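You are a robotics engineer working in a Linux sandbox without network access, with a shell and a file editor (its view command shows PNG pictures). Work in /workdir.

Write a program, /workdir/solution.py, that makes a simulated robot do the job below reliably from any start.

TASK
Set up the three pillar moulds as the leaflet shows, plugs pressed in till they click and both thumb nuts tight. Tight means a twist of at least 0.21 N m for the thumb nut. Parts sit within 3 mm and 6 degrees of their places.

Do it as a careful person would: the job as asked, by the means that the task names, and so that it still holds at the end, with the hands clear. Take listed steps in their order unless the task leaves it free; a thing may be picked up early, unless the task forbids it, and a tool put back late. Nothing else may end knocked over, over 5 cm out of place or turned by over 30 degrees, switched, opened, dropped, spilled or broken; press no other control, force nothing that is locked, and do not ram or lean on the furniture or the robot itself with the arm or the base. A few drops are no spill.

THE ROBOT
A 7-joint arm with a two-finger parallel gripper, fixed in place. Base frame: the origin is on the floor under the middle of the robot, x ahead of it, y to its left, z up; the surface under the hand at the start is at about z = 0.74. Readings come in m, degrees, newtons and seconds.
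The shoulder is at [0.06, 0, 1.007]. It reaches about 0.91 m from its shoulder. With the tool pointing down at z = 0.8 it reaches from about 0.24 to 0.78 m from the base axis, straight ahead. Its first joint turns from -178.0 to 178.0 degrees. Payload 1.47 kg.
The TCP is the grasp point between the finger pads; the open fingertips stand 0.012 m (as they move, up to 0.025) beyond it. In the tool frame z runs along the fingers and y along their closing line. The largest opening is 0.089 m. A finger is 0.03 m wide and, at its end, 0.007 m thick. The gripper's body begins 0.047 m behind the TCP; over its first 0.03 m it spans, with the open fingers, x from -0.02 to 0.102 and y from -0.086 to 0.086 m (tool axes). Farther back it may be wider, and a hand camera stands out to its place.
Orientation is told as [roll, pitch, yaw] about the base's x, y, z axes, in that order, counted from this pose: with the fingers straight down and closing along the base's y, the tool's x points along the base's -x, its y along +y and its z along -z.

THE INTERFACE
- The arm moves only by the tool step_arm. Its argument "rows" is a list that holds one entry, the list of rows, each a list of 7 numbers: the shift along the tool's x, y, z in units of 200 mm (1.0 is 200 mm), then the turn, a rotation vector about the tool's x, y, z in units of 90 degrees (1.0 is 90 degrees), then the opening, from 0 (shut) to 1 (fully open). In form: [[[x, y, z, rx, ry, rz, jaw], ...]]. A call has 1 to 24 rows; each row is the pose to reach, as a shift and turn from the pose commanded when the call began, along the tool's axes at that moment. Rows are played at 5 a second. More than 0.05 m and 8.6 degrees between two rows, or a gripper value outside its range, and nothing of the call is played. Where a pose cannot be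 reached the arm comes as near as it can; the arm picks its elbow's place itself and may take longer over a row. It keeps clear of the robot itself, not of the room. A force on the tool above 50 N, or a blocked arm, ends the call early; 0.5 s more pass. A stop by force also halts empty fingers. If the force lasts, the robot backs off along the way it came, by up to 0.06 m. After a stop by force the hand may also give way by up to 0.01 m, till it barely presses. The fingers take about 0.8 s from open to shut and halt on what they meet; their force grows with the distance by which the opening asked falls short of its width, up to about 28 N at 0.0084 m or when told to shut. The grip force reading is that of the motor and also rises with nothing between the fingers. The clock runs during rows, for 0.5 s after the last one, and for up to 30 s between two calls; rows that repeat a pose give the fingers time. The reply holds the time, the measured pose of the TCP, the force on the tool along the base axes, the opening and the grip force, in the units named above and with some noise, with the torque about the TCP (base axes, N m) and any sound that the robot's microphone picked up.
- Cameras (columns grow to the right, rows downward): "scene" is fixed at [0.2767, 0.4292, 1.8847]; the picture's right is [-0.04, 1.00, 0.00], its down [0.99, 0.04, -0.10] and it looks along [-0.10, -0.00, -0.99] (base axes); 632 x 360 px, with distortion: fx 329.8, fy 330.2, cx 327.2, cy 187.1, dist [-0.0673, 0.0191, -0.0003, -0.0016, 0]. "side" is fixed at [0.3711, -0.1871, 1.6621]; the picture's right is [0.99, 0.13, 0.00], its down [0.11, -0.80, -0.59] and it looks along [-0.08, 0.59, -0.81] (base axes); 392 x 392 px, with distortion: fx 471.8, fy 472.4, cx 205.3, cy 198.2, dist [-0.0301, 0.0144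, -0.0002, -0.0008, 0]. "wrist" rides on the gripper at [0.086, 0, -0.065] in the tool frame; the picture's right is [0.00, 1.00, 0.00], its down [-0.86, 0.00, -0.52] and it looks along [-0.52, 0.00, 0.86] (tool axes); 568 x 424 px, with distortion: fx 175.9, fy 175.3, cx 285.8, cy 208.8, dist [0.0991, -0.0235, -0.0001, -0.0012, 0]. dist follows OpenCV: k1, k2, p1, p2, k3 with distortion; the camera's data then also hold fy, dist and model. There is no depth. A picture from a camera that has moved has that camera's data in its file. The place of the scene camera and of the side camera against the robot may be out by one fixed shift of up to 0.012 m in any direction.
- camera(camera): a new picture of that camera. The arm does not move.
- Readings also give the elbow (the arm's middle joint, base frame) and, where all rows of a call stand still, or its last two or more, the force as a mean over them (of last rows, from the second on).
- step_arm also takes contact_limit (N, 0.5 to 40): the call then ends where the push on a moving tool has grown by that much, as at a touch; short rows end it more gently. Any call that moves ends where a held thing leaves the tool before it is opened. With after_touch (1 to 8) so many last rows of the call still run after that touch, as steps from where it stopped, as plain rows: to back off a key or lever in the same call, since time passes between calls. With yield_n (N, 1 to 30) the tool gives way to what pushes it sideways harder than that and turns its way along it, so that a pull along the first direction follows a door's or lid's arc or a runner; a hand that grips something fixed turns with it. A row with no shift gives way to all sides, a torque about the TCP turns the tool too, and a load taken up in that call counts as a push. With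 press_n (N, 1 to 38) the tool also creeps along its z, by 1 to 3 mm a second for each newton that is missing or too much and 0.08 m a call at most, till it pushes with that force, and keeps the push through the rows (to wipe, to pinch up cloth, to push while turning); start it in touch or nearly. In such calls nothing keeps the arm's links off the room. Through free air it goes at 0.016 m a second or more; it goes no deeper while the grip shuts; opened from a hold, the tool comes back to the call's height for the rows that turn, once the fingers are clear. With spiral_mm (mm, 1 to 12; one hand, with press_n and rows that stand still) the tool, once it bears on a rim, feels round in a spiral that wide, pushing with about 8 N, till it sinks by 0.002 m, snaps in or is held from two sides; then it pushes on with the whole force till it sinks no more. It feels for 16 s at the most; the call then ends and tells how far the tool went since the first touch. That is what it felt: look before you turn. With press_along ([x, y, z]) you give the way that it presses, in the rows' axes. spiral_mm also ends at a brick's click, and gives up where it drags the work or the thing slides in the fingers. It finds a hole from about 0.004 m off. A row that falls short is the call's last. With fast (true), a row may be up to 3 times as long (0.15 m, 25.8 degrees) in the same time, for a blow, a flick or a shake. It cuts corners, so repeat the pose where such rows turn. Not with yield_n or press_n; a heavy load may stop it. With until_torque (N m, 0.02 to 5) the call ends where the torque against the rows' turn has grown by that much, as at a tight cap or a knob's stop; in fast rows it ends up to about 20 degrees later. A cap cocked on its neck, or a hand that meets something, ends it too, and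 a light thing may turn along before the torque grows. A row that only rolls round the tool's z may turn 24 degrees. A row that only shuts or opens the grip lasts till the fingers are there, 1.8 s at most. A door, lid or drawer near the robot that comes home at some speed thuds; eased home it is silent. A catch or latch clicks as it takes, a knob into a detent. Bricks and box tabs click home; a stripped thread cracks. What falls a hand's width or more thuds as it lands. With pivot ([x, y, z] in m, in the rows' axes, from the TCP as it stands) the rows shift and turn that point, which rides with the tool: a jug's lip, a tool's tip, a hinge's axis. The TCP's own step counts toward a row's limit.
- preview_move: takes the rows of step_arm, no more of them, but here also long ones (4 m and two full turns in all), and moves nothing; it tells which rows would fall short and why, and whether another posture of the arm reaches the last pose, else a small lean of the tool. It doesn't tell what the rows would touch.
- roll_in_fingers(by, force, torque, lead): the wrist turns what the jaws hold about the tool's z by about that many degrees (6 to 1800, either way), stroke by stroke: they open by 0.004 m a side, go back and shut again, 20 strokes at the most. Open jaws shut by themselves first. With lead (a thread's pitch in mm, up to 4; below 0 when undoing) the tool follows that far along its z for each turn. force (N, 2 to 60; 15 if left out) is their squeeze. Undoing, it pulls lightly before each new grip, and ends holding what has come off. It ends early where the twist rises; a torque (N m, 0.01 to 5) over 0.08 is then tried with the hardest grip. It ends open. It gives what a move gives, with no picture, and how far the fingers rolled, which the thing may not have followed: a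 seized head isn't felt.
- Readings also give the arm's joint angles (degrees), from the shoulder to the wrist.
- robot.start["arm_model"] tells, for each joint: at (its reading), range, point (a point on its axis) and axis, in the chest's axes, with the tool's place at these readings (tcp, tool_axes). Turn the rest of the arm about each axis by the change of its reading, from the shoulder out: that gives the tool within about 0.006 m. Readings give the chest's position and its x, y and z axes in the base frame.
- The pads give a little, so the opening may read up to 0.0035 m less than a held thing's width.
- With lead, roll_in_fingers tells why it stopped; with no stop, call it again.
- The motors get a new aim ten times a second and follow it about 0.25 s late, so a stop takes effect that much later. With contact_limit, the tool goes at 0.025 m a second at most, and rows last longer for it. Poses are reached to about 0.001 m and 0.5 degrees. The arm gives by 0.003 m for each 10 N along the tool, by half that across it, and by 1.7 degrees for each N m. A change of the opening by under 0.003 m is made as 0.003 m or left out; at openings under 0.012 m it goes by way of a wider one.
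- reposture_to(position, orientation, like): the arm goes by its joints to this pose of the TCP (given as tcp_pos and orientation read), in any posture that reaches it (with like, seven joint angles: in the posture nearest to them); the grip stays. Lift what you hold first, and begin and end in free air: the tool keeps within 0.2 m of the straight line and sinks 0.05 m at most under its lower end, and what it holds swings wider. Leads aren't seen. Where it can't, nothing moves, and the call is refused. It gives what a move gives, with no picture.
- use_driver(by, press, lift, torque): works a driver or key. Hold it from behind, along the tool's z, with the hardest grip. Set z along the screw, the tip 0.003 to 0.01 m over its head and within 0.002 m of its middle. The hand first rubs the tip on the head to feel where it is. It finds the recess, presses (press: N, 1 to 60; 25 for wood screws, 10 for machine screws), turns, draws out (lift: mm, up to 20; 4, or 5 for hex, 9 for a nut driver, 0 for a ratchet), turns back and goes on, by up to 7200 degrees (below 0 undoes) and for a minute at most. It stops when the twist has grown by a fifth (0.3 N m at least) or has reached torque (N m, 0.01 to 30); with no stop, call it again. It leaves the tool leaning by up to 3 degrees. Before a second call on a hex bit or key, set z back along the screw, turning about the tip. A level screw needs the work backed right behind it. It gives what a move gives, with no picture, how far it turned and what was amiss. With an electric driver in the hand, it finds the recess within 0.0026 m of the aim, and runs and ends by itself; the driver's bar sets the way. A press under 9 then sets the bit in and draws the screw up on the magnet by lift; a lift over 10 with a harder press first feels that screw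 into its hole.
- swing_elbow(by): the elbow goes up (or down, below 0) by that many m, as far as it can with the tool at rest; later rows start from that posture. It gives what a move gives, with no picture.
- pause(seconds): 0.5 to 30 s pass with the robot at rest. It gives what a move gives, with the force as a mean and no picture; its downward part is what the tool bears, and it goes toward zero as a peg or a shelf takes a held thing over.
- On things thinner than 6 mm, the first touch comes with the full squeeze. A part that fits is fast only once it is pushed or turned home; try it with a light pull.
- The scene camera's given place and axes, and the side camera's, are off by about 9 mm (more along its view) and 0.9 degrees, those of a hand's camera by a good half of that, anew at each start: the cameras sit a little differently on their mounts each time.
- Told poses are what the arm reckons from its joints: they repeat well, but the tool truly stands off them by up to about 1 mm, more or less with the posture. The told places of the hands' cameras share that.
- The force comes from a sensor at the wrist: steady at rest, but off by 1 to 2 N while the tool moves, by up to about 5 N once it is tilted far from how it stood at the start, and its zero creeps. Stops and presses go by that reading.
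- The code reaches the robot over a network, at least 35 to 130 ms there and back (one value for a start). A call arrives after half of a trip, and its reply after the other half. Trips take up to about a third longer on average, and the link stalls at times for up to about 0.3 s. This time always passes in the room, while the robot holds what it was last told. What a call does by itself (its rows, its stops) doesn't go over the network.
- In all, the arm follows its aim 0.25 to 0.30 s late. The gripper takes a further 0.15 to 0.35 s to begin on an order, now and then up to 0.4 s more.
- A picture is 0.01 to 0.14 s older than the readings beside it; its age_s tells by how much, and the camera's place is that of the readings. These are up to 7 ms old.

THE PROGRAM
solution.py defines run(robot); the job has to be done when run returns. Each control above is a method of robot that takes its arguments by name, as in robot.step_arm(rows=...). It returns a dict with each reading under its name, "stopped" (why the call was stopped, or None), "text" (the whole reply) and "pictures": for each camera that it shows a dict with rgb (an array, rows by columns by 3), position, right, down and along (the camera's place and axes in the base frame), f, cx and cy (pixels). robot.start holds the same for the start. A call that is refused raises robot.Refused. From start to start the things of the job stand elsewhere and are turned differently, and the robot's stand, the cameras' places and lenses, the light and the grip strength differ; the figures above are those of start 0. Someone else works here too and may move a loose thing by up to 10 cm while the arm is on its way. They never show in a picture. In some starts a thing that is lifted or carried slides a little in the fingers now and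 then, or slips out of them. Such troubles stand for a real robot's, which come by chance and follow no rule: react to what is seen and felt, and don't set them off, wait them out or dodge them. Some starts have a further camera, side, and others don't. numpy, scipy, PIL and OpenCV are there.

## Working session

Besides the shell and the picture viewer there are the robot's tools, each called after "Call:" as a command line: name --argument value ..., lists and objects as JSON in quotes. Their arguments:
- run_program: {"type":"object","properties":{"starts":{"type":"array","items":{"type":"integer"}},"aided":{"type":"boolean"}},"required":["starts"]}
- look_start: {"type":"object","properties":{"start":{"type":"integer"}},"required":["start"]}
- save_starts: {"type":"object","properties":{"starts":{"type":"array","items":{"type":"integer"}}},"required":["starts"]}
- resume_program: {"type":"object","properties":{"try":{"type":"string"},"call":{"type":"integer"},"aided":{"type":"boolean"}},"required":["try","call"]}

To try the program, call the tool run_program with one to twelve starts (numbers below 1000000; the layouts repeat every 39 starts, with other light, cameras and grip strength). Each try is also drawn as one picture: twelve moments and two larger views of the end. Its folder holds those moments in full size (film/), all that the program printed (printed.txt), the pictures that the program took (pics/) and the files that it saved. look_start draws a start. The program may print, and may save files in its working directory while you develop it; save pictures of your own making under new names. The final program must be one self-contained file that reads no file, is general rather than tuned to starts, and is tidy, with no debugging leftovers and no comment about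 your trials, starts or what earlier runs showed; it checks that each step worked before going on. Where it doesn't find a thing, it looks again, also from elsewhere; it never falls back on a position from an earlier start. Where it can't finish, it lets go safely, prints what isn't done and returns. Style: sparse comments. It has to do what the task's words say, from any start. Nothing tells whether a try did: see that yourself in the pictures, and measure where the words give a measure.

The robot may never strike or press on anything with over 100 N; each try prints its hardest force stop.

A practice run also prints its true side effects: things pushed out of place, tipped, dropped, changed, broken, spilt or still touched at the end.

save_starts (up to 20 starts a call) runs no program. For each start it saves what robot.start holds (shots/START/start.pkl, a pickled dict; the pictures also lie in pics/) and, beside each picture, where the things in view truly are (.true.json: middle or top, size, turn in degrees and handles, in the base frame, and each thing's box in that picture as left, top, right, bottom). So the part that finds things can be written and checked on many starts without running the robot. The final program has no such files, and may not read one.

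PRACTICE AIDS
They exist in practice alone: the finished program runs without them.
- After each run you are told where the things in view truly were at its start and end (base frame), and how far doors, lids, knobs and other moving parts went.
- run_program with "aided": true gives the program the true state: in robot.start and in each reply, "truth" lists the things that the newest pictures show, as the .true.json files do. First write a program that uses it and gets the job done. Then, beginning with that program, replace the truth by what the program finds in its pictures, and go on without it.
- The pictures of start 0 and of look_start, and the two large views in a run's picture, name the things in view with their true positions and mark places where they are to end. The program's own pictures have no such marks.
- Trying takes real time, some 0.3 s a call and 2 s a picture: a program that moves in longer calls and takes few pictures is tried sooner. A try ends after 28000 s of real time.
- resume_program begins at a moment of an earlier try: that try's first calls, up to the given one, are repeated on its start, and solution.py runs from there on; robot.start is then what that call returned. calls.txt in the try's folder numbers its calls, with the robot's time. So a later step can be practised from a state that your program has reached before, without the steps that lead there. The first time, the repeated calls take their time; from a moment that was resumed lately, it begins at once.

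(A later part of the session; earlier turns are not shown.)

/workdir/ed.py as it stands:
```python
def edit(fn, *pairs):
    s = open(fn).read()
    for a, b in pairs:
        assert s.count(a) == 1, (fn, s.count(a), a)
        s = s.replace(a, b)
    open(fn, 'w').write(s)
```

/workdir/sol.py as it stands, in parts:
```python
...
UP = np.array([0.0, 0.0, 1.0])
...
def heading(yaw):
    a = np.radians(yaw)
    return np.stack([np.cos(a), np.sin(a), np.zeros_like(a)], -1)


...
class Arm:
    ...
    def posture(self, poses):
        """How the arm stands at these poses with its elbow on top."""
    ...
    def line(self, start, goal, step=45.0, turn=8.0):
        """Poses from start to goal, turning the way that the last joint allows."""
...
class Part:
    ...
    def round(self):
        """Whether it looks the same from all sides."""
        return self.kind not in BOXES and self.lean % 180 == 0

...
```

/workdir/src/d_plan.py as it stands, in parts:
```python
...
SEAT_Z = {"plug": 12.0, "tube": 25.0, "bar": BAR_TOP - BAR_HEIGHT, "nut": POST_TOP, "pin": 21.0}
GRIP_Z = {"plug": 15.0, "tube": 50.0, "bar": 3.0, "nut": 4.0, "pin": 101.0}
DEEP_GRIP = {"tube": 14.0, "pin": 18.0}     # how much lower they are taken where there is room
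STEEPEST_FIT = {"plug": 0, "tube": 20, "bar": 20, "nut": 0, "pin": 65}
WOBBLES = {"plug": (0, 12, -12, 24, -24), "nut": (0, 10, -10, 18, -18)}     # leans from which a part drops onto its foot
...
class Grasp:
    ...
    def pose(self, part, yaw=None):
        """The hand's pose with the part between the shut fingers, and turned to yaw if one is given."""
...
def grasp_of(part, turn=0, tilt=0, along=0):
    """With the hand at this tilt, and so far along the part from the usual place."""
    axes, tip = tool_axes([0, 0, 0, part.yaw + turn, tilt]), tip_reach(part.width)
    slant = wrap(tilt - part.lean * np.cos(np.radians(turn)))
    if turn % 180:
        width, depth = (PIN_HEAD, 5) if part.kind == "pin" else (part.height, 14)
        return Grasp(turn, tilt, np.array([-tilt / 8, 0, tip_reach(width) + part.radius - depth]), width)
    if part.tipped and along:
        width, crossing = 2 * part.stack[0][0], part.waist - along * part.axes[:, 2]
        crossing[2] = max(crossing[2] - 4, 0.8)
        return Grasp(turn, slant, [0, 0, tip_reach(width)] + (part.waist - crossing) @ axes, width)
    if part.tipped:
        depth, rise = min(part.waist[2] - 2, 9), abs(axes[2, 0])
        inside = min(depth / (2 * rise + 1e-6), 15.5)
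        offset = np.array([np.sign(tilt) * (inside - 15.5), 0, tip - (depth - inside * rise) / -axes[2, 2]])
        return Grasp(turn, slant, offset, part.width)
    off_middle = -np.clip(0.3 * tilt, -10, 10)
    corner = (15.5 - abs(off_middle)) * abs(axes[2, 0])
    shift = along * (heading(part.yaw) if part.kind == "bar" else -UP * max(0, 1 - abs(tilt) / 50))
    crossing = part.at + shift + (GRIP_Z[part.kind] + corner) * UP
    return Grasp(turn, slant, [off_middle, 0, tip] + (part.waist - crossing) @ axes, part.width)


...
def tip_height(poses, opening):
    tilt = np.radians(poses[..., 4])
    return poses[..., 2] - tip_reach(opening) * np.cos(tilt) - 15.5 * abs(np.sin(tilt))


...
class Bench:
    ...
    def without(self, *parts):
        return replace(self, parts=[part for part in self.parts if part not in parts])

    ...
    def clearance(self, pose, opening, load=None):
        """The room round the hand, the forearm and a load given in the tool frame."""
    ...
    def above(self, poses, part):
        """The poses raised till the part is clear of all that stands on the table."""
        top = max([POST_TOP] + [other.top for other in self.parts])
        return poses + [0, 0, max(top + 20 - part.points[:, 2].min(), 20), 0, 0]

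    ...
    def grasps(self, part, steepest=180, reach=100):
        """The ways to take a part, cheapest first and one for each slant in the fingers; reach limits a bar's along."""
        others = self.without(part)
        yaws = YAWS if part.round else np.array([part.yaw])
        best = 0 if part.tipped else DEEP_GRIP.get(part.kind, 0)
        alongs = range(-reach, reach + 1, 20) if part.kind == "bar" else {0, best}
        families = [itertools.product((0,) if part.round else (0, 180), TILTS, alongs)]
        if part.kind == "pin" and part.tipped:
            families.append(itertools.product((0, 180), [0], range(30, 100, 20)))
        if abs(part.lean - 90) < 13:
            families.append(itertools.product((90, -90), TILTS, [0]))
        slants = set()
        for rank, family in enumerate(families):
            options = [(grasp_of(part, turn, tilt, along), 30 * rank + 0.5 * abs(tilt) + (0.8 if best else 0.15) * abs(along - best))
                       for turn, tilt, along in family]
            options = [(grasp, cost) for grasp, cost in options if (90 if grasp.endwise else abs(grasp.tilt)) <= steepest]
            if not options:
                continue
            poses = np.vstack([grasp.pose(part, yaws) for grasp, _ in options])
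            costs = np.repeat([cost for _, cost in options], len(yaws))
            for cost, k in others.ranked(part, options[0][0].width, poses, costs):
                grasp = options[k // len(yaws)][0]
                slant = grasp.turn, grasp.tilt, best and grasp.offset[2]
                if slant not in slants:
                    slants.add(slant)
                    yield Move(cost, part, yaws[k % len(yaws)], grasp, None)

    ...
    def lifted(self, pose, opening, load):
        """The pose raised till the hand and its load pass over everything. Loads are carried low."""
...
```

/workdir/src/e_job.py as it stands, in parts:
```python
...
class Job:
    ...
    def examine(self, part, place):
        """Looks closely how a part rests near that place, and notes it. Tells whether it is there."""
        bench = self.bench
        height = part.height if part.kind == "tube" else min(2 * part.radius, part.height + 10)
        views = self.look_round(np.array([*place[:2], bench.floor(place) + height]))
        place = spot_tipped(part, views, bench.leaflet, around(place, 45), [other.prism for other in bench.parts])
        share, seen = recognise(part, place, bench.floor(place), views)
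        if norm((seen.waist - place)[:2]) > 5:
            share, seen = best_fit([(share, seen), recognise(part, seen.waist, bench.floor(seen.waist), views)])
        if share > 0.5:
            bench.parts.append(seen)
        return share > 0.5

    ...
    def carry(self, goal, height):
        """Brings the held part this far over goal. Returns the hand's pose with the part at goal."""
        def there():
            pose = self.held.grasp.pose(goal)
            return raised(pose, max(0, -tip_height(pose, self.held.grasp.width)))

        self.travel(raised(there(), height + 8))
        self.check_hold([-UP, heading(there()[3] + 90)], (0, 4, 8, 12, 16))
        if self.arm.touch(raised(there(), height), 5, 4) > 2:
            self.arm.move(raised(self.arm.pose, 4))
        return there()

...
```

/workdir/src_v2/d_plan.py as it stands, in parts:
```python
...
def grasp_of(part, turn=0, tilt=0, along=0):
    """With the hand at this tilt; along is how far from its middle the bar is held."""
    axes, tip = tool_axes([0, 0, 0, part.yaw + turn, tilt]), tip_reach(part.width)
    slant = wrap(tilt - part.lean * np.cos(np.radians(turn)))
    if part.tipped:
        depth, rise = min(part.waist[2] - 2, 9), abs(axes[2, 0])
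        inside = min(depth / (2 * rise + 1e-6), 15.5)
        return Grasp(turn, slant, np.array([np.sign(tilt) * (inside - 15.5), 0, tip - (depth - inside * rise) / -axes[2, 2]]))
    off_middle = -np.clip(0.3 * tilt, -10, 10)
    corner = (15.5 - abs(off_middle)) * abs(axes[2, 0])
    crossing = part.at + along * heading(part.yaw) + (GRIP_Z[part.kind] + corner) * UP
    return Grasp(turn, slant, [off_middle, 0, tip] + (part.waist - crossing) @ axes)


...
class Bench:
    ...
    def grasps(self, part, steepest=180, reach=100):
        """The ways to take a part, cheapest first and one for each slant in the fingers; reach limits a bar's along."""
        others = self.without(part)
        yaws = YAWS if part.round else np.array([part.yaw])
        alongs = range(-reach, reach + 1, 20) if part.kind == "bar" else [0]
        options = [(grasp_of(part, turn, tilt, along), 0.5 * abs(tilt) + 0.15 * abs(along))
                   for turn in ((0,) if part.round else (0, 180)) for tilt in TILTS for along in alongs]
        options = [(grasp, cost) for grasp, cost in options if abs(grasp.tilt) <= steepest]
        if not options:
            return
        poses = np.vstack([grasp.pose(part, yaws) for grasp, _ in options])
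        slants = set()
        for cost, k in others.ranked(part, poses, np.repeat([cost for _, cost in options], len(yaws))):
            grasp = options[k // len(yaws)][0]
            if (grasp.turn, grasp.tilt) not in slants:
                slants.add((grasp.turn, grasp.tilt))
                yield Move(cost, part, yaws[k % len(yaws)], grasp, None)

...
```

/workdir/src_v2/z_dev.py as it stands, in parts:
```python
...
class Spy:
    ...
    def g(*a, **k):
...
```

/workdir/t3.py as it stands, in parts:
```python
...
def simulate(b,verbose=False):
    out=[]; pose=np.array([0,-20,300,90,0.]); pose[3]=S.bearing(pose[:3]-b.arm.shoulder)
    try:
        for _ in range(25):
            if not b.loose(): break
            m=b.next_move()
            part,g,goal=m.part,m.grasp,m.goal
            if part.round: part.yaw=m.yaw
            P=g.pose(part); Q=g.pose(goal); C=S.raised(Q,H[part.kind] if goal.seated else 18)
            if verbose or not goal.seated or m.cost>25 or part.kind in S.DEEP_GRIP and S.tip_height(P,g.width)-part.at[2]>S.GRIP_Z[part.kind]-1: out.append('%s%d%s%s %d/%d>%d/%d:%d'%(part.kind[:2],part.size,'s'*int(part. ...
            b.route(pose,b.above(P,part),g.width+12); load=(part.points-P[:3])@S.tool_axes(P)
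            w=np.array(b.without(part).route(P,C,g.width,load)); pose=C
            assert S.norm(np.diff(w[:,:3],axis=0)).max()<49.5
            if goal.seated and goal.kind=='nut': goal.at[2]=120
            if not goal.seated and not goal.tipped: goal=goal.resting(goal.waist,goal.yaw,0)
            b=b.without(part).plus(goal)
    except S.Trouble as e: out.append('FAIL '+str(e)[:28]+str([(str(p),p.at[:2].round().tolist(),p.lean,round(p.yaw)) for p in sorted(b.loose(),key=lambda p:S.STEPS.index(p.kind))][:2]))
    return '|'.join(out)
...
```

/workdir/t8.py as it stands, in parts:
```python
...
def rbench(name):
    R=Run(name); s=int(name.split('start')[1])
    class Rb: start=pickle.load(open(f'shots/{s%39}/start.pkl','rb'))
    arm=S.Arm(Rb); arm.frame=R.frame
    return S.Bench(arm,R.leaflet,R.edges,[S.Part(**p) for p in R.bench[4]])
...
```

```bash
cd /workdir && cat > e1.py <<'E'
from ed import edit
edit('src/d_plan.py',
('''GRIP_Z = {"plug": 15.0, "tube": 50.0, "bar": 3.0, "nut": 4.0, "pin": 101.0}
DEEP_GRIP = {"tube": 14.0, "pin": 18.0}     # how much lower they are taken where there is room
''','''GRIP_Z = {"plug": 15.0, "tube": 52.0, "bar": 3.0, "nut": 4.0, "pin": 90.0}
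'''),
('''    shift = along * (heading(part.yaw) if part.kind == "bar" else -UP * max(0, 1 - abs(tilt) / 50))
    crossing = part.at + shift + (GRIP_Z[part.kind] + corner) * UP
''','''    crossing = part.at + along * heading(part.yaw) + (GRIP_Z[part.kind] + corner) * UP
'''),
('''        best = 0 if part.tipped else DEEP_GRIP.get(part.kind, 0)
        alongs = range(-reach, reach + 1, 20) if part.kind == "bar" else {0, best}
''','''        alongs = range(-reach, reach + 1, 20) if part.kind == "bar" else [0]
'''),
('''(0.8 if best else 0.15) * abs(along - best))''','''0.15 * abs(along))'''),
('''                slant = grasp.turn, grasp.tilt, best and grasp.offset[2]
                if slant not in slants:
                    slants.add(slant)
''','''                if (grasp.turn, grasp.tilt) not in slants:
                    slants.add((grasp.turn, grasp.tilt))
'''))
edit('src/e_job.py',
('''            if share > 0.5:
                grasp.offset''','''            if share > (0.3 if part.kind == "tube" else 0.5):
                grasp.offset'''),
('''(0, 4, 8, 12, 16))''','''range(0, 24, 4))'''))
s=open('t3.py').read()
import re
s=s.replace(" or part.kind in S.DEEP_GRIP and S.tip_height(P,g.width)-part.at[2]>S.GRIP_Z[part.kind]-1","").replace("'s'*int(part.kind in S.DEEP_GRIP and not part.tipped and S.tip_height(P,g.width)-part.at[2]>S.GRIP_Z[part.kind]-1)","''")
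open('t3.py','w').write(s)
E
python3 e1.py; ./mk.sh; cat > t23.py <<'E'
from t8 import *
b=rbench('032_start215'); b=b.without(*[p for p in b.parts if p.kind=='tube' and p.seated])
print(b.arm.shoulder, b.arm.home)
p=S.Part('plug',0,np.array([-300.6,118.1,0]),75); g=S.grasp_of(p,0,30); goal=b.above(g.pose(p),p)
start=np.array([61.7,-.2,72,19.8,0]); op=p.width+12
first,last=b.lifted(start,op,None),b.lifted(goal,op,None)
for a,c in ((first,b.arm.home),(b.arm.home,last)):
    L=[b.lifted(q,op,None) for q in b.arm.line(a,c,36)]; print([(round(b.clearance(q,op)),round(b.arm.posture(q).leeway)) for q in L])
print(first,last,b.clearance(last,op),b.arm.posture(last).leeway)
z=72; ends=[np.r_[e[:2],z,e[3:]] for e in (start,goal)]
for a,c in ((ends[0],b.arm.home),(b.arm.home,ends[1])):
    L=[b.lifted(q,op,None) for q in b.arm.line(a,c,36)]; print([(round(b.clearance(q,op)),round(b.arm.posture(q).leeway)) for q in L])
E
python3 t23.py; grep -n -A14 '> straighten' runs/032_start215/trace.txt | head -8 | cut -c1-170
```

```text
[  57.22 -542.59  266.8 ] [  25.76 -244.24  400.     96.02    0.  ]
[(25, 47), (25, 50), (25, 52), (25, 56), (25, 59), (25, 63), (25, 67), (25, 72), (25, 77), (25, 81)]
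[(25, 76), (25, 70), (25, 65), (25, 60), (25, 55), (25, 50), (25, 46), (25, 43), (25, 40), (25, 38), (25, 36), (22, 36), (-3, 36), (5, 37), (8, 39)]
[ 61.7   -0.2  173.99  19.8    0.  ] [-301.8   113.62  192.28   75.     30.  ] 8.380092791509918 39.259749200713145
[(25, 44), (25, 43), (25, 42), (25, 42), (25, 46), (25, 51), (25, 55), (25, 60), (25, 66), (25, 71), (25, 76), (25, 81)]
[(25, 75), (25, 69), (25, 63), (25, 57), (25, 52), (25, 46), (25, 41), (25, 37), (25, 33), (25, 29), (25, 27), (15, 26), (-4, 27), (-16, 29), (-5, 31), (3, 34), (7, 38)]
154:> straighten
155-  .#65 t112 step  p[  26.8 -243.8  400.5   96.3    0. ] w40.5 F[-0.1  0.1 -0.4] q[-31  -6  -3   3]  
156-  !#66 t112 repo  p[  25.9 -244.1  400.    96.2    0. ] w40.5 F[ 0.1  0.1 -0.5] T0.00 q[-38   0   0   0]  
157-  !#67 t113 repo  p[  25.7 -244.1  400.2   96.2    0. ] w40.5 F[ 0.   0.  -0.6] T0.00 q[-38   0   0   0]  
158-> sweep
159-  .#68 t117 step  p[425.2 -31.2 244.1  54.3  27.2] w40.5 F[ 0.2 -0.2 -0.5] q[-54 -28  12  -8]  
160-  !#69 t118 swin {'by': 0.2} p[424.7 -31.1 243.9  54.3  27.2] w40.5 F[ 0.2 -0.1 -0.6] T-0.02 q[-54 -28  12  -8]  {'out of reach, approached': 'row 1'}
161-  #70 cam TRUE wick pin [341.3  21.8  66. ] rel [-86.2 -99.8 155. ] tilt 1 yaw -170
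```

```bash
cd /workdir; ls; cat mk.sh; wc -l src/*.py; ls runs 2>/dev/null | tail; ls -d 0* 2>/dev/null | tail -5
```

```text
__pycache__
a.txt
arm0.py
b.txt
bases.pkl
cache
dev.py
e1.py
ed.py
exp1.py
exp2.py
exp3.py
exp4.py
exp5.py
exp6.py
exp7.py
fitbase.py
fitlib.py
fitparts.py
geo.py
lay.py
ls2.py
ls_starts.py
mk.sh
mont.py
o.png
o1.txt
o2.txt
pics
pr.sh
runs
shots
sol.py
solution.py
src
src_v1
src_v2
start0
t1.py
t10.py
t11.py
t12.py
t13.py
t14.py
t15.py
t16.py
t17.py
t18.py
t19.py
t2.py
t20.py
t21.py
t22.py
t23.py
t24.py
t25.py
t26.py
t27.py
t3.py
t4.py
t5.py
t6.py
t7.py
t8.py
t9.py
tr.sh
v
v1.py
x9.pkl
x_wall.py
#!/bin/bash
cd /workdir; cat src/[a-w]_*.py > sol.py; cat sol.py src/z_dev.py > solution.py; python3 -m py_compile solution.py && python3 -m pyflakes sol.py 2>/dev/null
  307 src/a_arm.py
  242 src/b_view.py
  382 src/c_things.py
  393 src/d_plan.py
  441 src/e_job.py
   41 src/x_drop.py
   59 src/x_survey.py
   73 src/z_dev.py
 1938 total
032_start208
032_start209
032_start210
032_start211
032_start212
032_start213
032_start214
032_start215
032_start216
x020
```

```bash
cd /workdir; cat src/a_*.py src/b_*.py
```

```text
"""Sets up three pillar moulds: plugs, tubes, wick bar, thumb nuts, wick pins.

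Lengths are in mm and angles in degrees. Places are in the bench frame: its origin lies on
the table under the middle of the mould base, x runs along the base, y away from the robot.
A hand pose is (x, y, z, yaw, tilt): the camera side of the hand faces yaw, and the fingers
lean that way by tilt.
"""
import collections
import contextlib
import functools
import heapq
import itertools
import re
from dataclasses import dataclass, field, replace

import cv2
import numpy as np
from scipy.spatial.transform import Rotation

TABLE_Z = 740.0
FULL_OPEN = 88.8
UP = np.array([0.0, 0.0, 1.0])


class Trouble(Exception):
    """A step did not go as planned."""


class NoWay(Trouble):
    """The hand has no clear way to a pose."""


def wrap(angle):
    return (angle + 180.0) % 360.0 - 180.0


def heading(yaw):
    a = np.radians(yaw)
    return np.stack([np.cos(a), np.sin(a), np.zeros_like(a)], -1)


def bearing(v):
    return np.degrees(np.arctan2(v[..., 1], v[..., 0]))


def norm(v):
    return np.linalg.norm(v, axis=-1)


def dot(a, b):
    return (a * b).sum(-1)


def unit(v):
    return v / (norm(v)[..., None] + 1e-12)


def across(v, axis):
    """The direction of v, seen along an axis."""
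    return unit(v - dot(v, axis)[..., None] * axis)


def spin(yaw):
    return np.stack([heading(yaw), heading(yaw + 90.0), UP], -1)


def tool_axes(pose):
    pose = np.asarray(pose, float)
    ahead, tilt = heading(pose[..., 3]), np.radians(pose[..., 4:5])
    x = np.cos(tilt) * ahead + np.sin(tilt) * UP
    z = np.sin(tilt) * ahead - np.cos(tilt) * UP
    return np.stack([x, np.cross(z, x), z], -1)


def raised(pose, by):
    return np.asarray(pose, float) + [0, 0, by, 0, 0]


@dataclass
class Frame:
    """The bench frame, as seen from the robot's base."""
    origin: np.ndarray
    yaw: float

    def point(self, p):
        return (p - self.origin) @ spin(self.yaw)

    def axes(self, axes):
        return spin(self.yaw).T @ axes


# ---------------------------------------------------------------- the hand's shape

CAMERA_IN_TOOL = np.array([85.0, 0.0, -66.0])


def tip_reach(opening):
    """How far the fingertips stand beyond the TCP."""
    return np.sqrt(55.0 ** 2 - (opening / 2 - 9) ** 2) - 29.9


def block_points(near, far, spacing=5.0):
    """Surface points of a block between two rectangles, each (x0, x1, y0, y1, z)."""
    near, far = np.array(near, float), np.array(far, float)
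    sizes = (max(near[1] - near[0], far[1] - far[0]), max(near[3] - near[2], far[3] - far[2]),
             abs(far - near).max())
    a, b, c = np.meshgrid(*(np.linspace(0, 1, int(size / spacing) + 2) for size in sizes))
    shell = (a % 1 == 0) | (b % 1 == 0) | (c % 1 == 0)
    a, b, cut = a[shell], b[shell], near + c[shell][:, None] * (far - near)
    return np.stack([cut[:, 0] + a * (cut[:, 1] - cut[:, 0]),
                     cut[:, 2] + b * (cut[:, 3] - cut[:, 2]), cut[:, 4]], 1)


@functools.lru_cache(None)
def hand_pieces(opening):
    """Convex pieces of the hand, as points in the tool frame."""
    tip, gap = tip_reach(opening), opening / 2
    elbow_y = np.interp(opening, [0, 40, 89], [53, 70, 86])
    elbow_z = np.interp(opening, [0, 40, 89], [-40, -51, -70])
    pad, knuckle = (-15.5, 15.5, gap, gap + 7), (-15.5, 15.5, gap, gap + 13)
    elbow = (-15.5, 15.5, min(gap, 25), elbow_y)
    finger = [block_points((*pad, tip), (*pad, tip - 12)),
              block_points((*knuckle, tip - 12), (*knuckle, tip - 38)),
              block_points((*knuckle, tip - 38), (*elbow, elbow_z + 6), 6),
              block_points((*elbow, elbow_z + 6), (-15.5, 15.5, 25, 50, -100), 8)]
    pieces = finger + [piece * [1, -1, 1] for piece in finger] + [
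        block_points((-23, 23, -51, 51, -47), (-38, 38, -51, 51, -100), 6),
        block_points((-38, 38, -51, 51, -100), (-40, 40, -56, 51, -175), 10),
        block_points((-40, 40, -40, 40, -175), (-45, 45, -45, 45, -300), 16),
        block_points((-56, -33, -19, 19, -80), (-56, -33, -19, 19, -120), 6)]
    for piece in pieces:
        chamfer = max(76, elbow_y + 7) - abs(piece[:, 1])
        piece[:, 0] = np.clip(piece[:, 0], -chamfer, chamfer)
    camera = block_points((-13, 13, -13, 13, 1), (-13, 13, -13, 13, -25))
    return pieces + [CAMERA_IN_TOOL + camera @ Rotation.from_euler("y", -31, degrees=True).as_matrix().T,
                     block_points((70, 98, -12, 12, -88), (30, 60, -12, 12, -130), 8)]


# ---------------------------------------------------------------- the arm

@dataclass
class Posture:
    head: np.ndarray            # where the hand's axis passes the wrist
    wrist: np.ndarray
    elbow: np.ndarray
    slack: np.ndarray           # how far the wrist stays from the outer and the inner end of its reach
    roll: np.ndarray            # the last three joints; the wrist flips over where it is not bent
    bend: np.ndarray
    twist: np.ndarray

    @property
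    def leeway(self):
        return np.min([self.slack - 4, 100 - abs(self.roll), self.bend - 13, 172 - abs(self.twist)], 0)

    @property
    def strain(self):
        cost = (0.4 * np.maximum(0, 30 - self.slack) + 0.3 * np.maximum(0, abs(self.roll) - 25)
                + np.maximum(0, 25 - self.bend) + 0.3 * np.maximum(0, abs(self.twist) - 135) + 0.01 * abs(self.twist))
        return np.where(self.leeway > 4, cost, np.inf)


class Arm:
    def __init__(self, robot):
        self.robot = robot
        self.reply = robot.start
        self.frame = Frame(np.array([0.0, 0.0, TABLE_Z]), 0.0)
        self.opening = FULL_OPEN
        model = robot.start["arm_model"]
        joints = np.array(model["point"]) * 1000
        chest = np.array(robot.start["chest position"]) * 1000
        self.shoulder_in_base = chest + joints[0] @ np.array(robot.start["chest axes"])
        self.upper_arm, self.forearm = norm(joints[3] - joints[1]), norm(joints[4] - joints[3])
        self.crook = np.arccos(abs(unit(joints[4] - joints[3]) @ model["axis"][4]))
        to_tcp = np.array(model["tcp"]) * 1000 - joints[4]
        self.hand_length = abs(to_tcp @ np.array(model["axis"][6]))
        self.wrist_link = np.sqrt(to_tcp @ to_tcp - self.hand_length ** 2)

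    @property
    def shoulder(self):
        return self.frame.point(self.shoulder_in_base)

    @property
    def tcp(self):
        return self.frame.point(np.array(self.reply["tcp_pos"]) * 1000)

    @property
    def axes(self):
        turn = Rotation.from_euler("xyz", self.reply["orientation"], degrees=True)
        return self.frame.axes(turn.as_matrix() @ np.diag([-1.0, 1.0, -1.0]))

    @property
    def pose(self):
        axes = self.axes
        return np.array([*self.tcp, bearing(axes[:, 1]) + 90, np.degrees(np.arcsin(axes[2, 0]))])

    @property
    def width(self):
        return self.reply["grip_width"] * 1000

    @property
    def home(self):
        """An easy pose, high up between the robot and the mould base."""
        azimuth = bearing(-self.shoulder)
        return np.array([*(self.shoulder + 300 * heading(azimuth))[:2], 400, azimuth, 0])

    @property
    def wound(self):
        joints = np.abs(self.reply["joint angles"])
        return joints[0] > 150 or joints[2] > 75 or joints[4] > 100

    def posture(self, poses):
        """How the arm stands at these poses with its elbow on top."""
        poses = np.asarray(poses, float)
        x, y, z = np.moveaxis(tool_axes(poses), -1, 0)
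        head = poses[..., :3] - self.hand_length * z
        along = unit(head - self.shoulder)
        for _ in range(4):
            wrist = head - self.wrist_link * across(along, z)
            out, distance = unit(wrist - self.shoulder), norm(wrist - self.shoulder)[..., None]
            down = across(-UP, out)
            dip = np.arccos(np.clip((distance ** 2 + self.forearm ** 2 - self.upper_arm ** 2) / (2 * distance * self.forearm), -1, 1))
            along = np.cos(dip + self.crook) * out + np.sin(dip + self.crook) * down
        side = np.cross(out, down)
        return Posture(head, wrist, elbow=wrist - self.forearm * (np.cos(dip) * out + np.sin(dip) * down),
                       slack=np.minimum(self.upper_arm + self.forearm - distance, distance - 110)[..., 0],
                       roll=np.degrees(np.arctan2(dot(z, side), dot(z, np.cross(side, along)))),
                       bend=np.degrees(np.arccos(np.clip(dot(z, along), -1, 1))),
                       twist=np.degrees(np.arctan2(dot(along, y), dot(along, x))))

    def line(self, start, goal, step=45.0, turn=8.0):
        """Poses from start to goal, turning the way that the last joint allows."""
        start, goal = np.array(start, float), np.array(goal, float)
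        change = goal - start
        change[3] = wrap(change[3])
        if abs(change[3]) > 6:
            swing = wrap(bearing(goal[:3] - self.shoulder) - bearing(start[:3] - self.shoulder))
            first, last = self.posture([start, goal]).twist
            change[3] += 360 * round((swing + last - first - change[3]) / 360)
        count = int(max(norm(change[:3]) / step, norm(change[3:]) / turn)) + 1
        return start + np.arange(1, count + 1)[:, None] / count * change

    def play(self, poses, **options):
        """One call of rows, counted from the measured pose. Tells whether it ran through."""
        tcp, axes = self.tcp, self.axes
        rows = [[*((pose[:3] - tcp) @ axes / 200),
                 *(Rotation.from_matrix(axes.T @ tool_axes(pose)).as_rotvec(degrees=True) / 90),
                 np.clip(self.opening / FULL_OPEN, 0, 1)] for pose in poses]
        self.reply = self.robot.step_arm(rows=[np.array(rows).tolist()], **options)
        return not self.reply["stopped"] and not any("out of reach" in key for key in self.reply)

    def follow(self, poses):
        poses = list(poses)
        while poses:
            batch, poses = poses[:23], poses[23:]
            if not self.play(batch + batch[-1:]):
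                raise Trouble(self.reply["stopped"] or "a pose is out of reach")

    def move(self, goal, step=45.0):
        self.follow(self.line(self.pose, goal, step))

    def struggle(self, goal):
        """Goes as near to goal as the arm's posture lets it."""
        for _ in self.line(self.pose, goal, 30):
            self.play(self.line(self.pose, goal, 30)[:1])
            if self.reply["stopped"]:
                raise Trouble(self.reply["stopped"])

    def grip(self, opening):
        self.opening = min(opening, FULL_OPEN)
        self.reply = self.robot.step_arm(rows=[[[0, 0, 0, 0, 0, 0, self.opening / FULL_OPEN]]])

    def touch(self, goal, force=3.0, step=2.0):
        """Goes gently towards goal till something is in the way. Returns the height left."""
        step = max(step, norm(goal[:3] - self.tcp) / 22)
        self.play(self.line(self.pose, goal, step), contact_limit=force)
        if "left the tool" in (self.reply["stopped"] or ""):
            raise Trouble(self.reply["stopped"])
        return self.tcp[2] - goal[2]

    def press(self, force, rows=2, **options):
        self.play([self.pose] * rows, press_n=force, press_along=(-UP @ self.axes).tolist(), **options)

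    def roll(self, by, force, torque, lead):
        self.reply = self.robot.roll_in_fingers(by=float(by), force=force, torque=torque, lead=lead)
        self.opening = self.width
        return abs(self.reply["fingers rolled"])

    def lift_elbow(self):
        if abs(self.reply["joint angles"][2]) > 20:
            with contextlib.suppress(self.robot.Refused):
                self.reply = self.robot.swing_elbow(by=0.2)

    def unwind(self, pose):
        """Goes to pose with the elbow up and the arm in one upright plane."""
        place = self.frame.origin + spin(self.frame.yaw) @ pose[:3]
        axes = spin(self.frame.yaw) @ tool_axes(pose) @ np.diag([-1.0, 1.0, -1.0])
        posture = np.array([bearing(place - self.shoulder_in_base), -10, 0, 110, 0, 80, -self.posture(pose).twist])
        for share in (0.5, 1):
            like = share * posture + (1 - share) * np.array(self.reply["joint angles"])
            with contextlib.suppress(self.robot.Refused):
                self.reply = self.robot.reposture_to(
                    position=(place / 1000).tolist(), like=like.tolist(),
                    orientation=Rotation.from_matrix(axes).as_euler("xyz", degrees=True).tolist())

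    def picture(self, camera="wrist"):
        return self.robot.camera(camera=camera)["pictures"][camera]


# ---------------------------------------------------------------- pictures

class View:
    """A picture and the place of its camera in the bench frame."""

    def __init__(self, picture):
        self.lens = picture
        self.image = cv2.GaussianBlur(picture["rgb"].astype(np.float32), (0, 0), 0.6) / 200
        self.told_position = np.array(picture["position"]) * 1000
        u, _, vt = np.linalg.svd(np.stack([picture["right"], picture["down"], picture["along"]], 1))
        self.told_axes = u @ vt
        self.free = np.ones(self.image.shape[:2], np.float32)

    def locate(self, frame, mount=np.zeros(6)):
        """mount: how the camera sits off its told place, in mm and mrad."""
        self.position = frame.point(self.told_position + self.told_axes @ mount[:3])
        self.axes = frame.axes(self.told_axes @ Rotation.from_rotvec(mount[3:] / 1000).as_matrix())
        return self

    def project(self, points):
        local = (points - self.position) @ self.axes
        depth = np.maximum(local[..., 2], 1.0)
        x, y = local[..., 0] / depth, local[..., 1] / depth
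        k1, k2, p1, p2, k3 = self.lens["dist"]
        r2 = np.minimum(x * x + y * y, 4.5)
        gain = 1 + r2 * (k1 + r2 * (k2 + r2 * k3))
        column = x * gain + 2 * p1 * x * y + p2 * (r2 + 2 * x * x)
        row = y * gain + p1 * (r2 + 2 * y * y) + 2 * p2 * x * y
        return np.stack([self.lens["f"] * column + self.lens["cx"],
                         self.lens["fy"] * row + self.lens["cy"]], -1) - 0.5

    def sample(self, pixels, image=None):
        image = self.image if image is None else image
        grid = np.clip(pixels, -99, 9999).astype(np.float32).reshape(len(pixels), -1, 2)
        values = cv2.remap(image, grid[..., 0], grid[..., 1], cv2.INTER_LINEAR)
        return values.reshape(pixels.shape[:-1] + image.shape[2:])

    def colours(self, points):
        """The colours at these points, and whether the points are in view."""
        pixels = self.project(points)
        return self.sample(pixels), self.sample(pixels, self.free) > 0.99

    def hide(self, points, margin=3):
        """Marks what lies behind a convex thing as unseen."""
        points = points[(points - self.position) @ self.axes[:, 2] > 12]
        if len(points) > 2:
            hull = cv2.convexHull(np.int32(self.project(points)))
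            cv2.fillConvexPoly(self.free, hull, 0)
            cv2.polylines(self.free, [hull], True, 0, 2 * margin)

    def hide_hand(self, tcp, axes, opening, margin=3):
        for piece in hand_pieces(round(opening))[:9]:
            self.hide(tcp + piece @ axes.T, margin)

    def balance(self):
        """Scales the colours so that the table is white."""
        rgb, seen = self.colours(plane_grid(np.arange(-470, 470, 6), np.arange(-105, 195, 6), 0))
        if seen.sum() > 20:
            rgb = rgb[seen]
            brightness = rgb.mean(1)
            low, high = np.percentile(brightness, [55, 85])
            self.image /= np.median(rgb[(brightness >= low) & (brightness <= high)], axis=0)


def plane_grid(xs, ys, z):
    x, y = np.meshgrid(xs, ys)
    return np.stack([x, y, np.full(x.shape, z)], -1).astype(float)


# An outline is an array of rows: point, tangent, outward direction, tint. The tint weighs the
# colours so that they are higher inside than outside; rows with no tint don't count, and
# shiny ones take an edge of either kind.

DARK = np.array([-1, -1, -1]) / 3
SHINY = -DARK


def circle(centre, radius, tint=DARK, count=32):
    outward = heading(np.arange(count) * 360.0 / count)
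    return np.hstack([centre + radius * outward, np.cross(UP, outward), outward, np.tile(tint, (count, 1))])


def segment(a, b, outward, tint=DARK, count=8):
    a, b = np.array(a, float), np.array(b, float)
    return np.hstack([np.linspace(a, b, count), np.tile([*unit(b - a), *outward, *tint], (count, 1))])


def flanks(eye, low, high, radius, tint=DARK):
    """The two sides of an upright rod, as seen from eye."""
    aside = np.degrees(np.arccos(min(radius / norm((eye - low)[:2]), 1.0)))
    return np.vstack([segment(low + radius * out, high + radius * out, out, tint, int(norm(high - low) / 5) + 2)
                      for out in heading(bearing(eye - low) + np.array([-aside, aside]))])


def only(outline, rows):
    outline[:, 9:] *= np.reshape(rows, (-1, 1))
    return outline


def far_side(eye, outline):
    return only(outline, dot(unit(eye - outline[:, :3]), outline[:, 6:9]) < -0.15)


def silhouette(eye, stack, tints):
    """The outer edge of a stack of cylinders round the z axis, each (radius, bottom, top)."""
    parts = []
    for (radius, low, high), tint in zip(stack, tints):
        parts += [circle(z * UP, radius, tint) for z in (low, high) if radius > 3]
        parts.append(flanks(eye, (low + 2) * UP, (high - 2) * UP, radius, tint))
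    outline = np.vstack(parts)
    rays = outline[:, :3] + 0.3 * outline[:, 6:9] - eye
    for radius, *ends in stack:
        a, b = ((eye + rays * (z - eye[2]) / (rays[:, 2:] + 1e-9))[:, :2] for z in ends)
        nearest = np.clip(dot(a, a - b) / (norm(a - b) ** 2 + 1e-9), 0, 1)
        only(outline, norm(a + nearest[:, None] * (b - a)) > radius)
    return outline


def find_edges(view, outline, reach):
    """The strongest edge across each point of an outline: pixels, normals and contrasts."""
    points, along, outward, tint = np.split(outline, 4, axis=1)
    pixels = view.project(points)
    tangent = unit(view.project(points + 0.1 * along) - pixels)
    normal = tangent[:, ::-1] * [1, -1]
    normal *= np.sign(((view.project(points + 0.1 * outward) - pixels) * normal).sum(1))[:, None]
    steps = np.arange(-reach - 1, reach + 1.01, 0.25)
    rays = pixels[:, None] + steps[:, None] * normal[:, None]
    rgb = sum(view.sample(rays + side * tangent[:, None]) for side in (-0.7, 0, 0.7)) / 3
    profile = (rgb * tint[:, None]).sum(2)
    drop, steps = profile[:, :-6] - profile[:, 6:], steps[3:-3]
    drop = np.where((tint > 0).all(1)[:, None], abs(drop), drop)
    best = drop.argmax(1)
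    inner = np.clip(best, 1, len(steps) - 2)
    before, peak, after = (drop[np.arange(len(points)), inner + k] for k in (-1, 0, 1))
    offset = steps[inner] + 0.125 * np.clip((before - after) / (before - 2 * peak + after - 1e-9), -2, 2)
    usable = tint.any(1) & (view.sample(rays, view.free).min(1) > 0.99)
    return pixels + offset[:, None] * normal, normal, np.where(usable, peak * (best == inner), np.nan)


def fit_outline(views, start, outline, reaches, hold=0.01):
    """Fits the values so that outline(values, view) lies on edges in all the views.

    hold ties them to the start. Returns them and the share of the outline that lies on edges.
    """
    values = np.array(start, float)
    hold = hold * np.ones(len(values))
    for reach in reaches:
        edges = [find_edges(view, outline(values, view), reach) for view in views]

        def misfit(trial):
            return np.concatenate([
                ((view.project(outline(trial, view)[:, :3]) - pixels) * normal).sum(1)[contrast > 0.025]
                for view, (pixels, normal, contrast) in zip(views, edges)])

        error = misfit(values)
        slope = np.stack([(misfit(values + step) - error) / 0.02 for step in 0.02 * np.eye(len(values))], 1)
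        change = np.zeros(len(values))
        for _ in range(8):
            weighted = slope.T / (1 + ((error + slope @ change) / max(0.5, reach / 5)) ** 2)
            change = -np.linalg.solve(weighted @ slope + np.diag(hold ** 2),
                                      weighted @ error + hold ** 2 * (values - start))
        values = values + change
    seen = sum(np.isfinite(contrast).sum() for _, _, contrast in edges)
    return values, (abs(misfit(values)) < 1.2).sum() / max(seen, 12)


# ---------------------------------------------------------------- the base and the camera's mount

BASE_HALF = (130.0, 35.0)
BASE_TOP = 12.0
SOCKET_X = (-66.0, -5.0, 62.0)
SOCKET_BORE = (13.2, 17.2, 21.2)
SOCKET_TOP = 19.0
POST_X = (-112.0, 112.0)
POST_TOP = 128.0
POST_RADIUS = 4.0


def spot_base(views):
    """The dark green base on the white table: how well it shows, and its frame."""
    grid = plane_grid(np.arange(-400, 1000, 4), np.arange(-900, 900, 4), BASE_TOP)
    green = 0
    for view in views:
        rgb, seen = view.locate(Frame(TABLE_Z * UP, 0.0)).colours(grid)
        rgb = cv2.GaussianBlur(rgb, (0, 0), 0.8) + 0.01
        rgb /= cv2.dilate(cv2.blur(rgb, (3, 3)), np.ones((25, 25)))
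        redness, yellowness = chroma(rgb)
        green += seen * ramp(-redness, 0.02, 0.045) * ramp(abs(yellowness), 0.06, 0.04) * ramp(rgb[..., 1], 0.8, 0.7)

    def match(yaw):
        off = beside(plane_grid(*[4 * np.arange(-42, 43)] * 2, 0), (0, 0, yaw, *BASE_HALF, 0, 0))
        plate, border = off < 0, (off > 10) & (off < 30)
        score = smooth(green, plate / plate.sum() - border / border.sum())
        origin = grid[np.unravel_index(score.argmax(), score.shape)] + (TABLE_Z - BASE_TOP) * UP
        return score.max(), Frame(origin, wrap(yaw + 180 * (heading(yaw + 90) @ origin < 0)))

    _, frame = best_fit(map(match, range(0, 180, 10)))
    return best_fit(map(match, frame.yaw + np.arange(-6, 7)))


def plate_outline(eye):
    """The base plate's outer edge as seen from about eye."""
    x, y = BASE_HALF
    parts = []
    for side in (-1, 1):
        z = 0 if eye[1] * side > y else BASE_TOP
        parts.append(segment([4 - x, side * y, z], [x - 4, side * y, z], [0, side, 0], count=40))
        z = 0 if eye[0] * side > x else BASE_TOP
        parts += [segment([side * x, half * 16, z], [side * x, half * (y - 2), z], [side, 0, 0], count=6)
                  for half in (-1, 1)]
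    return np.vstack(parts)


def fittings_outline(view):
    """The sockets' bores and the tops of the posts."""
    parts = [far_side(view.position, circle([x, 0, SOCKET_TOP], bore)) for x, bore in zip(SOCKET_X, SOCKET_BORE)]
    for x in POST_X:
        top = np.array([x, 0, POST_TOP])
        post = np.vstack([flanks(view.position, top - 50 * UP, top - 2 * UP, POST_RADIUS),
                          far_side(view.position, circle(top, POST_RADIUS, count=24))])
        parts.append(only(post, norm((view.position - top)[:2]) > 50))
    return np.vstack(parts)


def calibrate(views, frame):
    """The base's frame, the hand camera's mount and the fit's quality, from views of the base."""
    plates = {view: plate_outline(view.locate(frame).position) for view in views}

    def framed(values):
        return Frame(frame.origin + [values[6], values[7], 0], frame.yaw + values[8] / 10)

    def plate(values, view):
        return plates[view.locate(framed(values), values[:6])]

    def whole(values, view):
        return np.vstack([plate(values, view), fittings_outline(view)])

    values, _ = fit_outline(views, np.zeros(9), plate, (20, 14, 9, 6, 4))
    values, share = fit_outline(views, values, whole, (3, 2, 2))
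    return framed(values), values[:6], share
```

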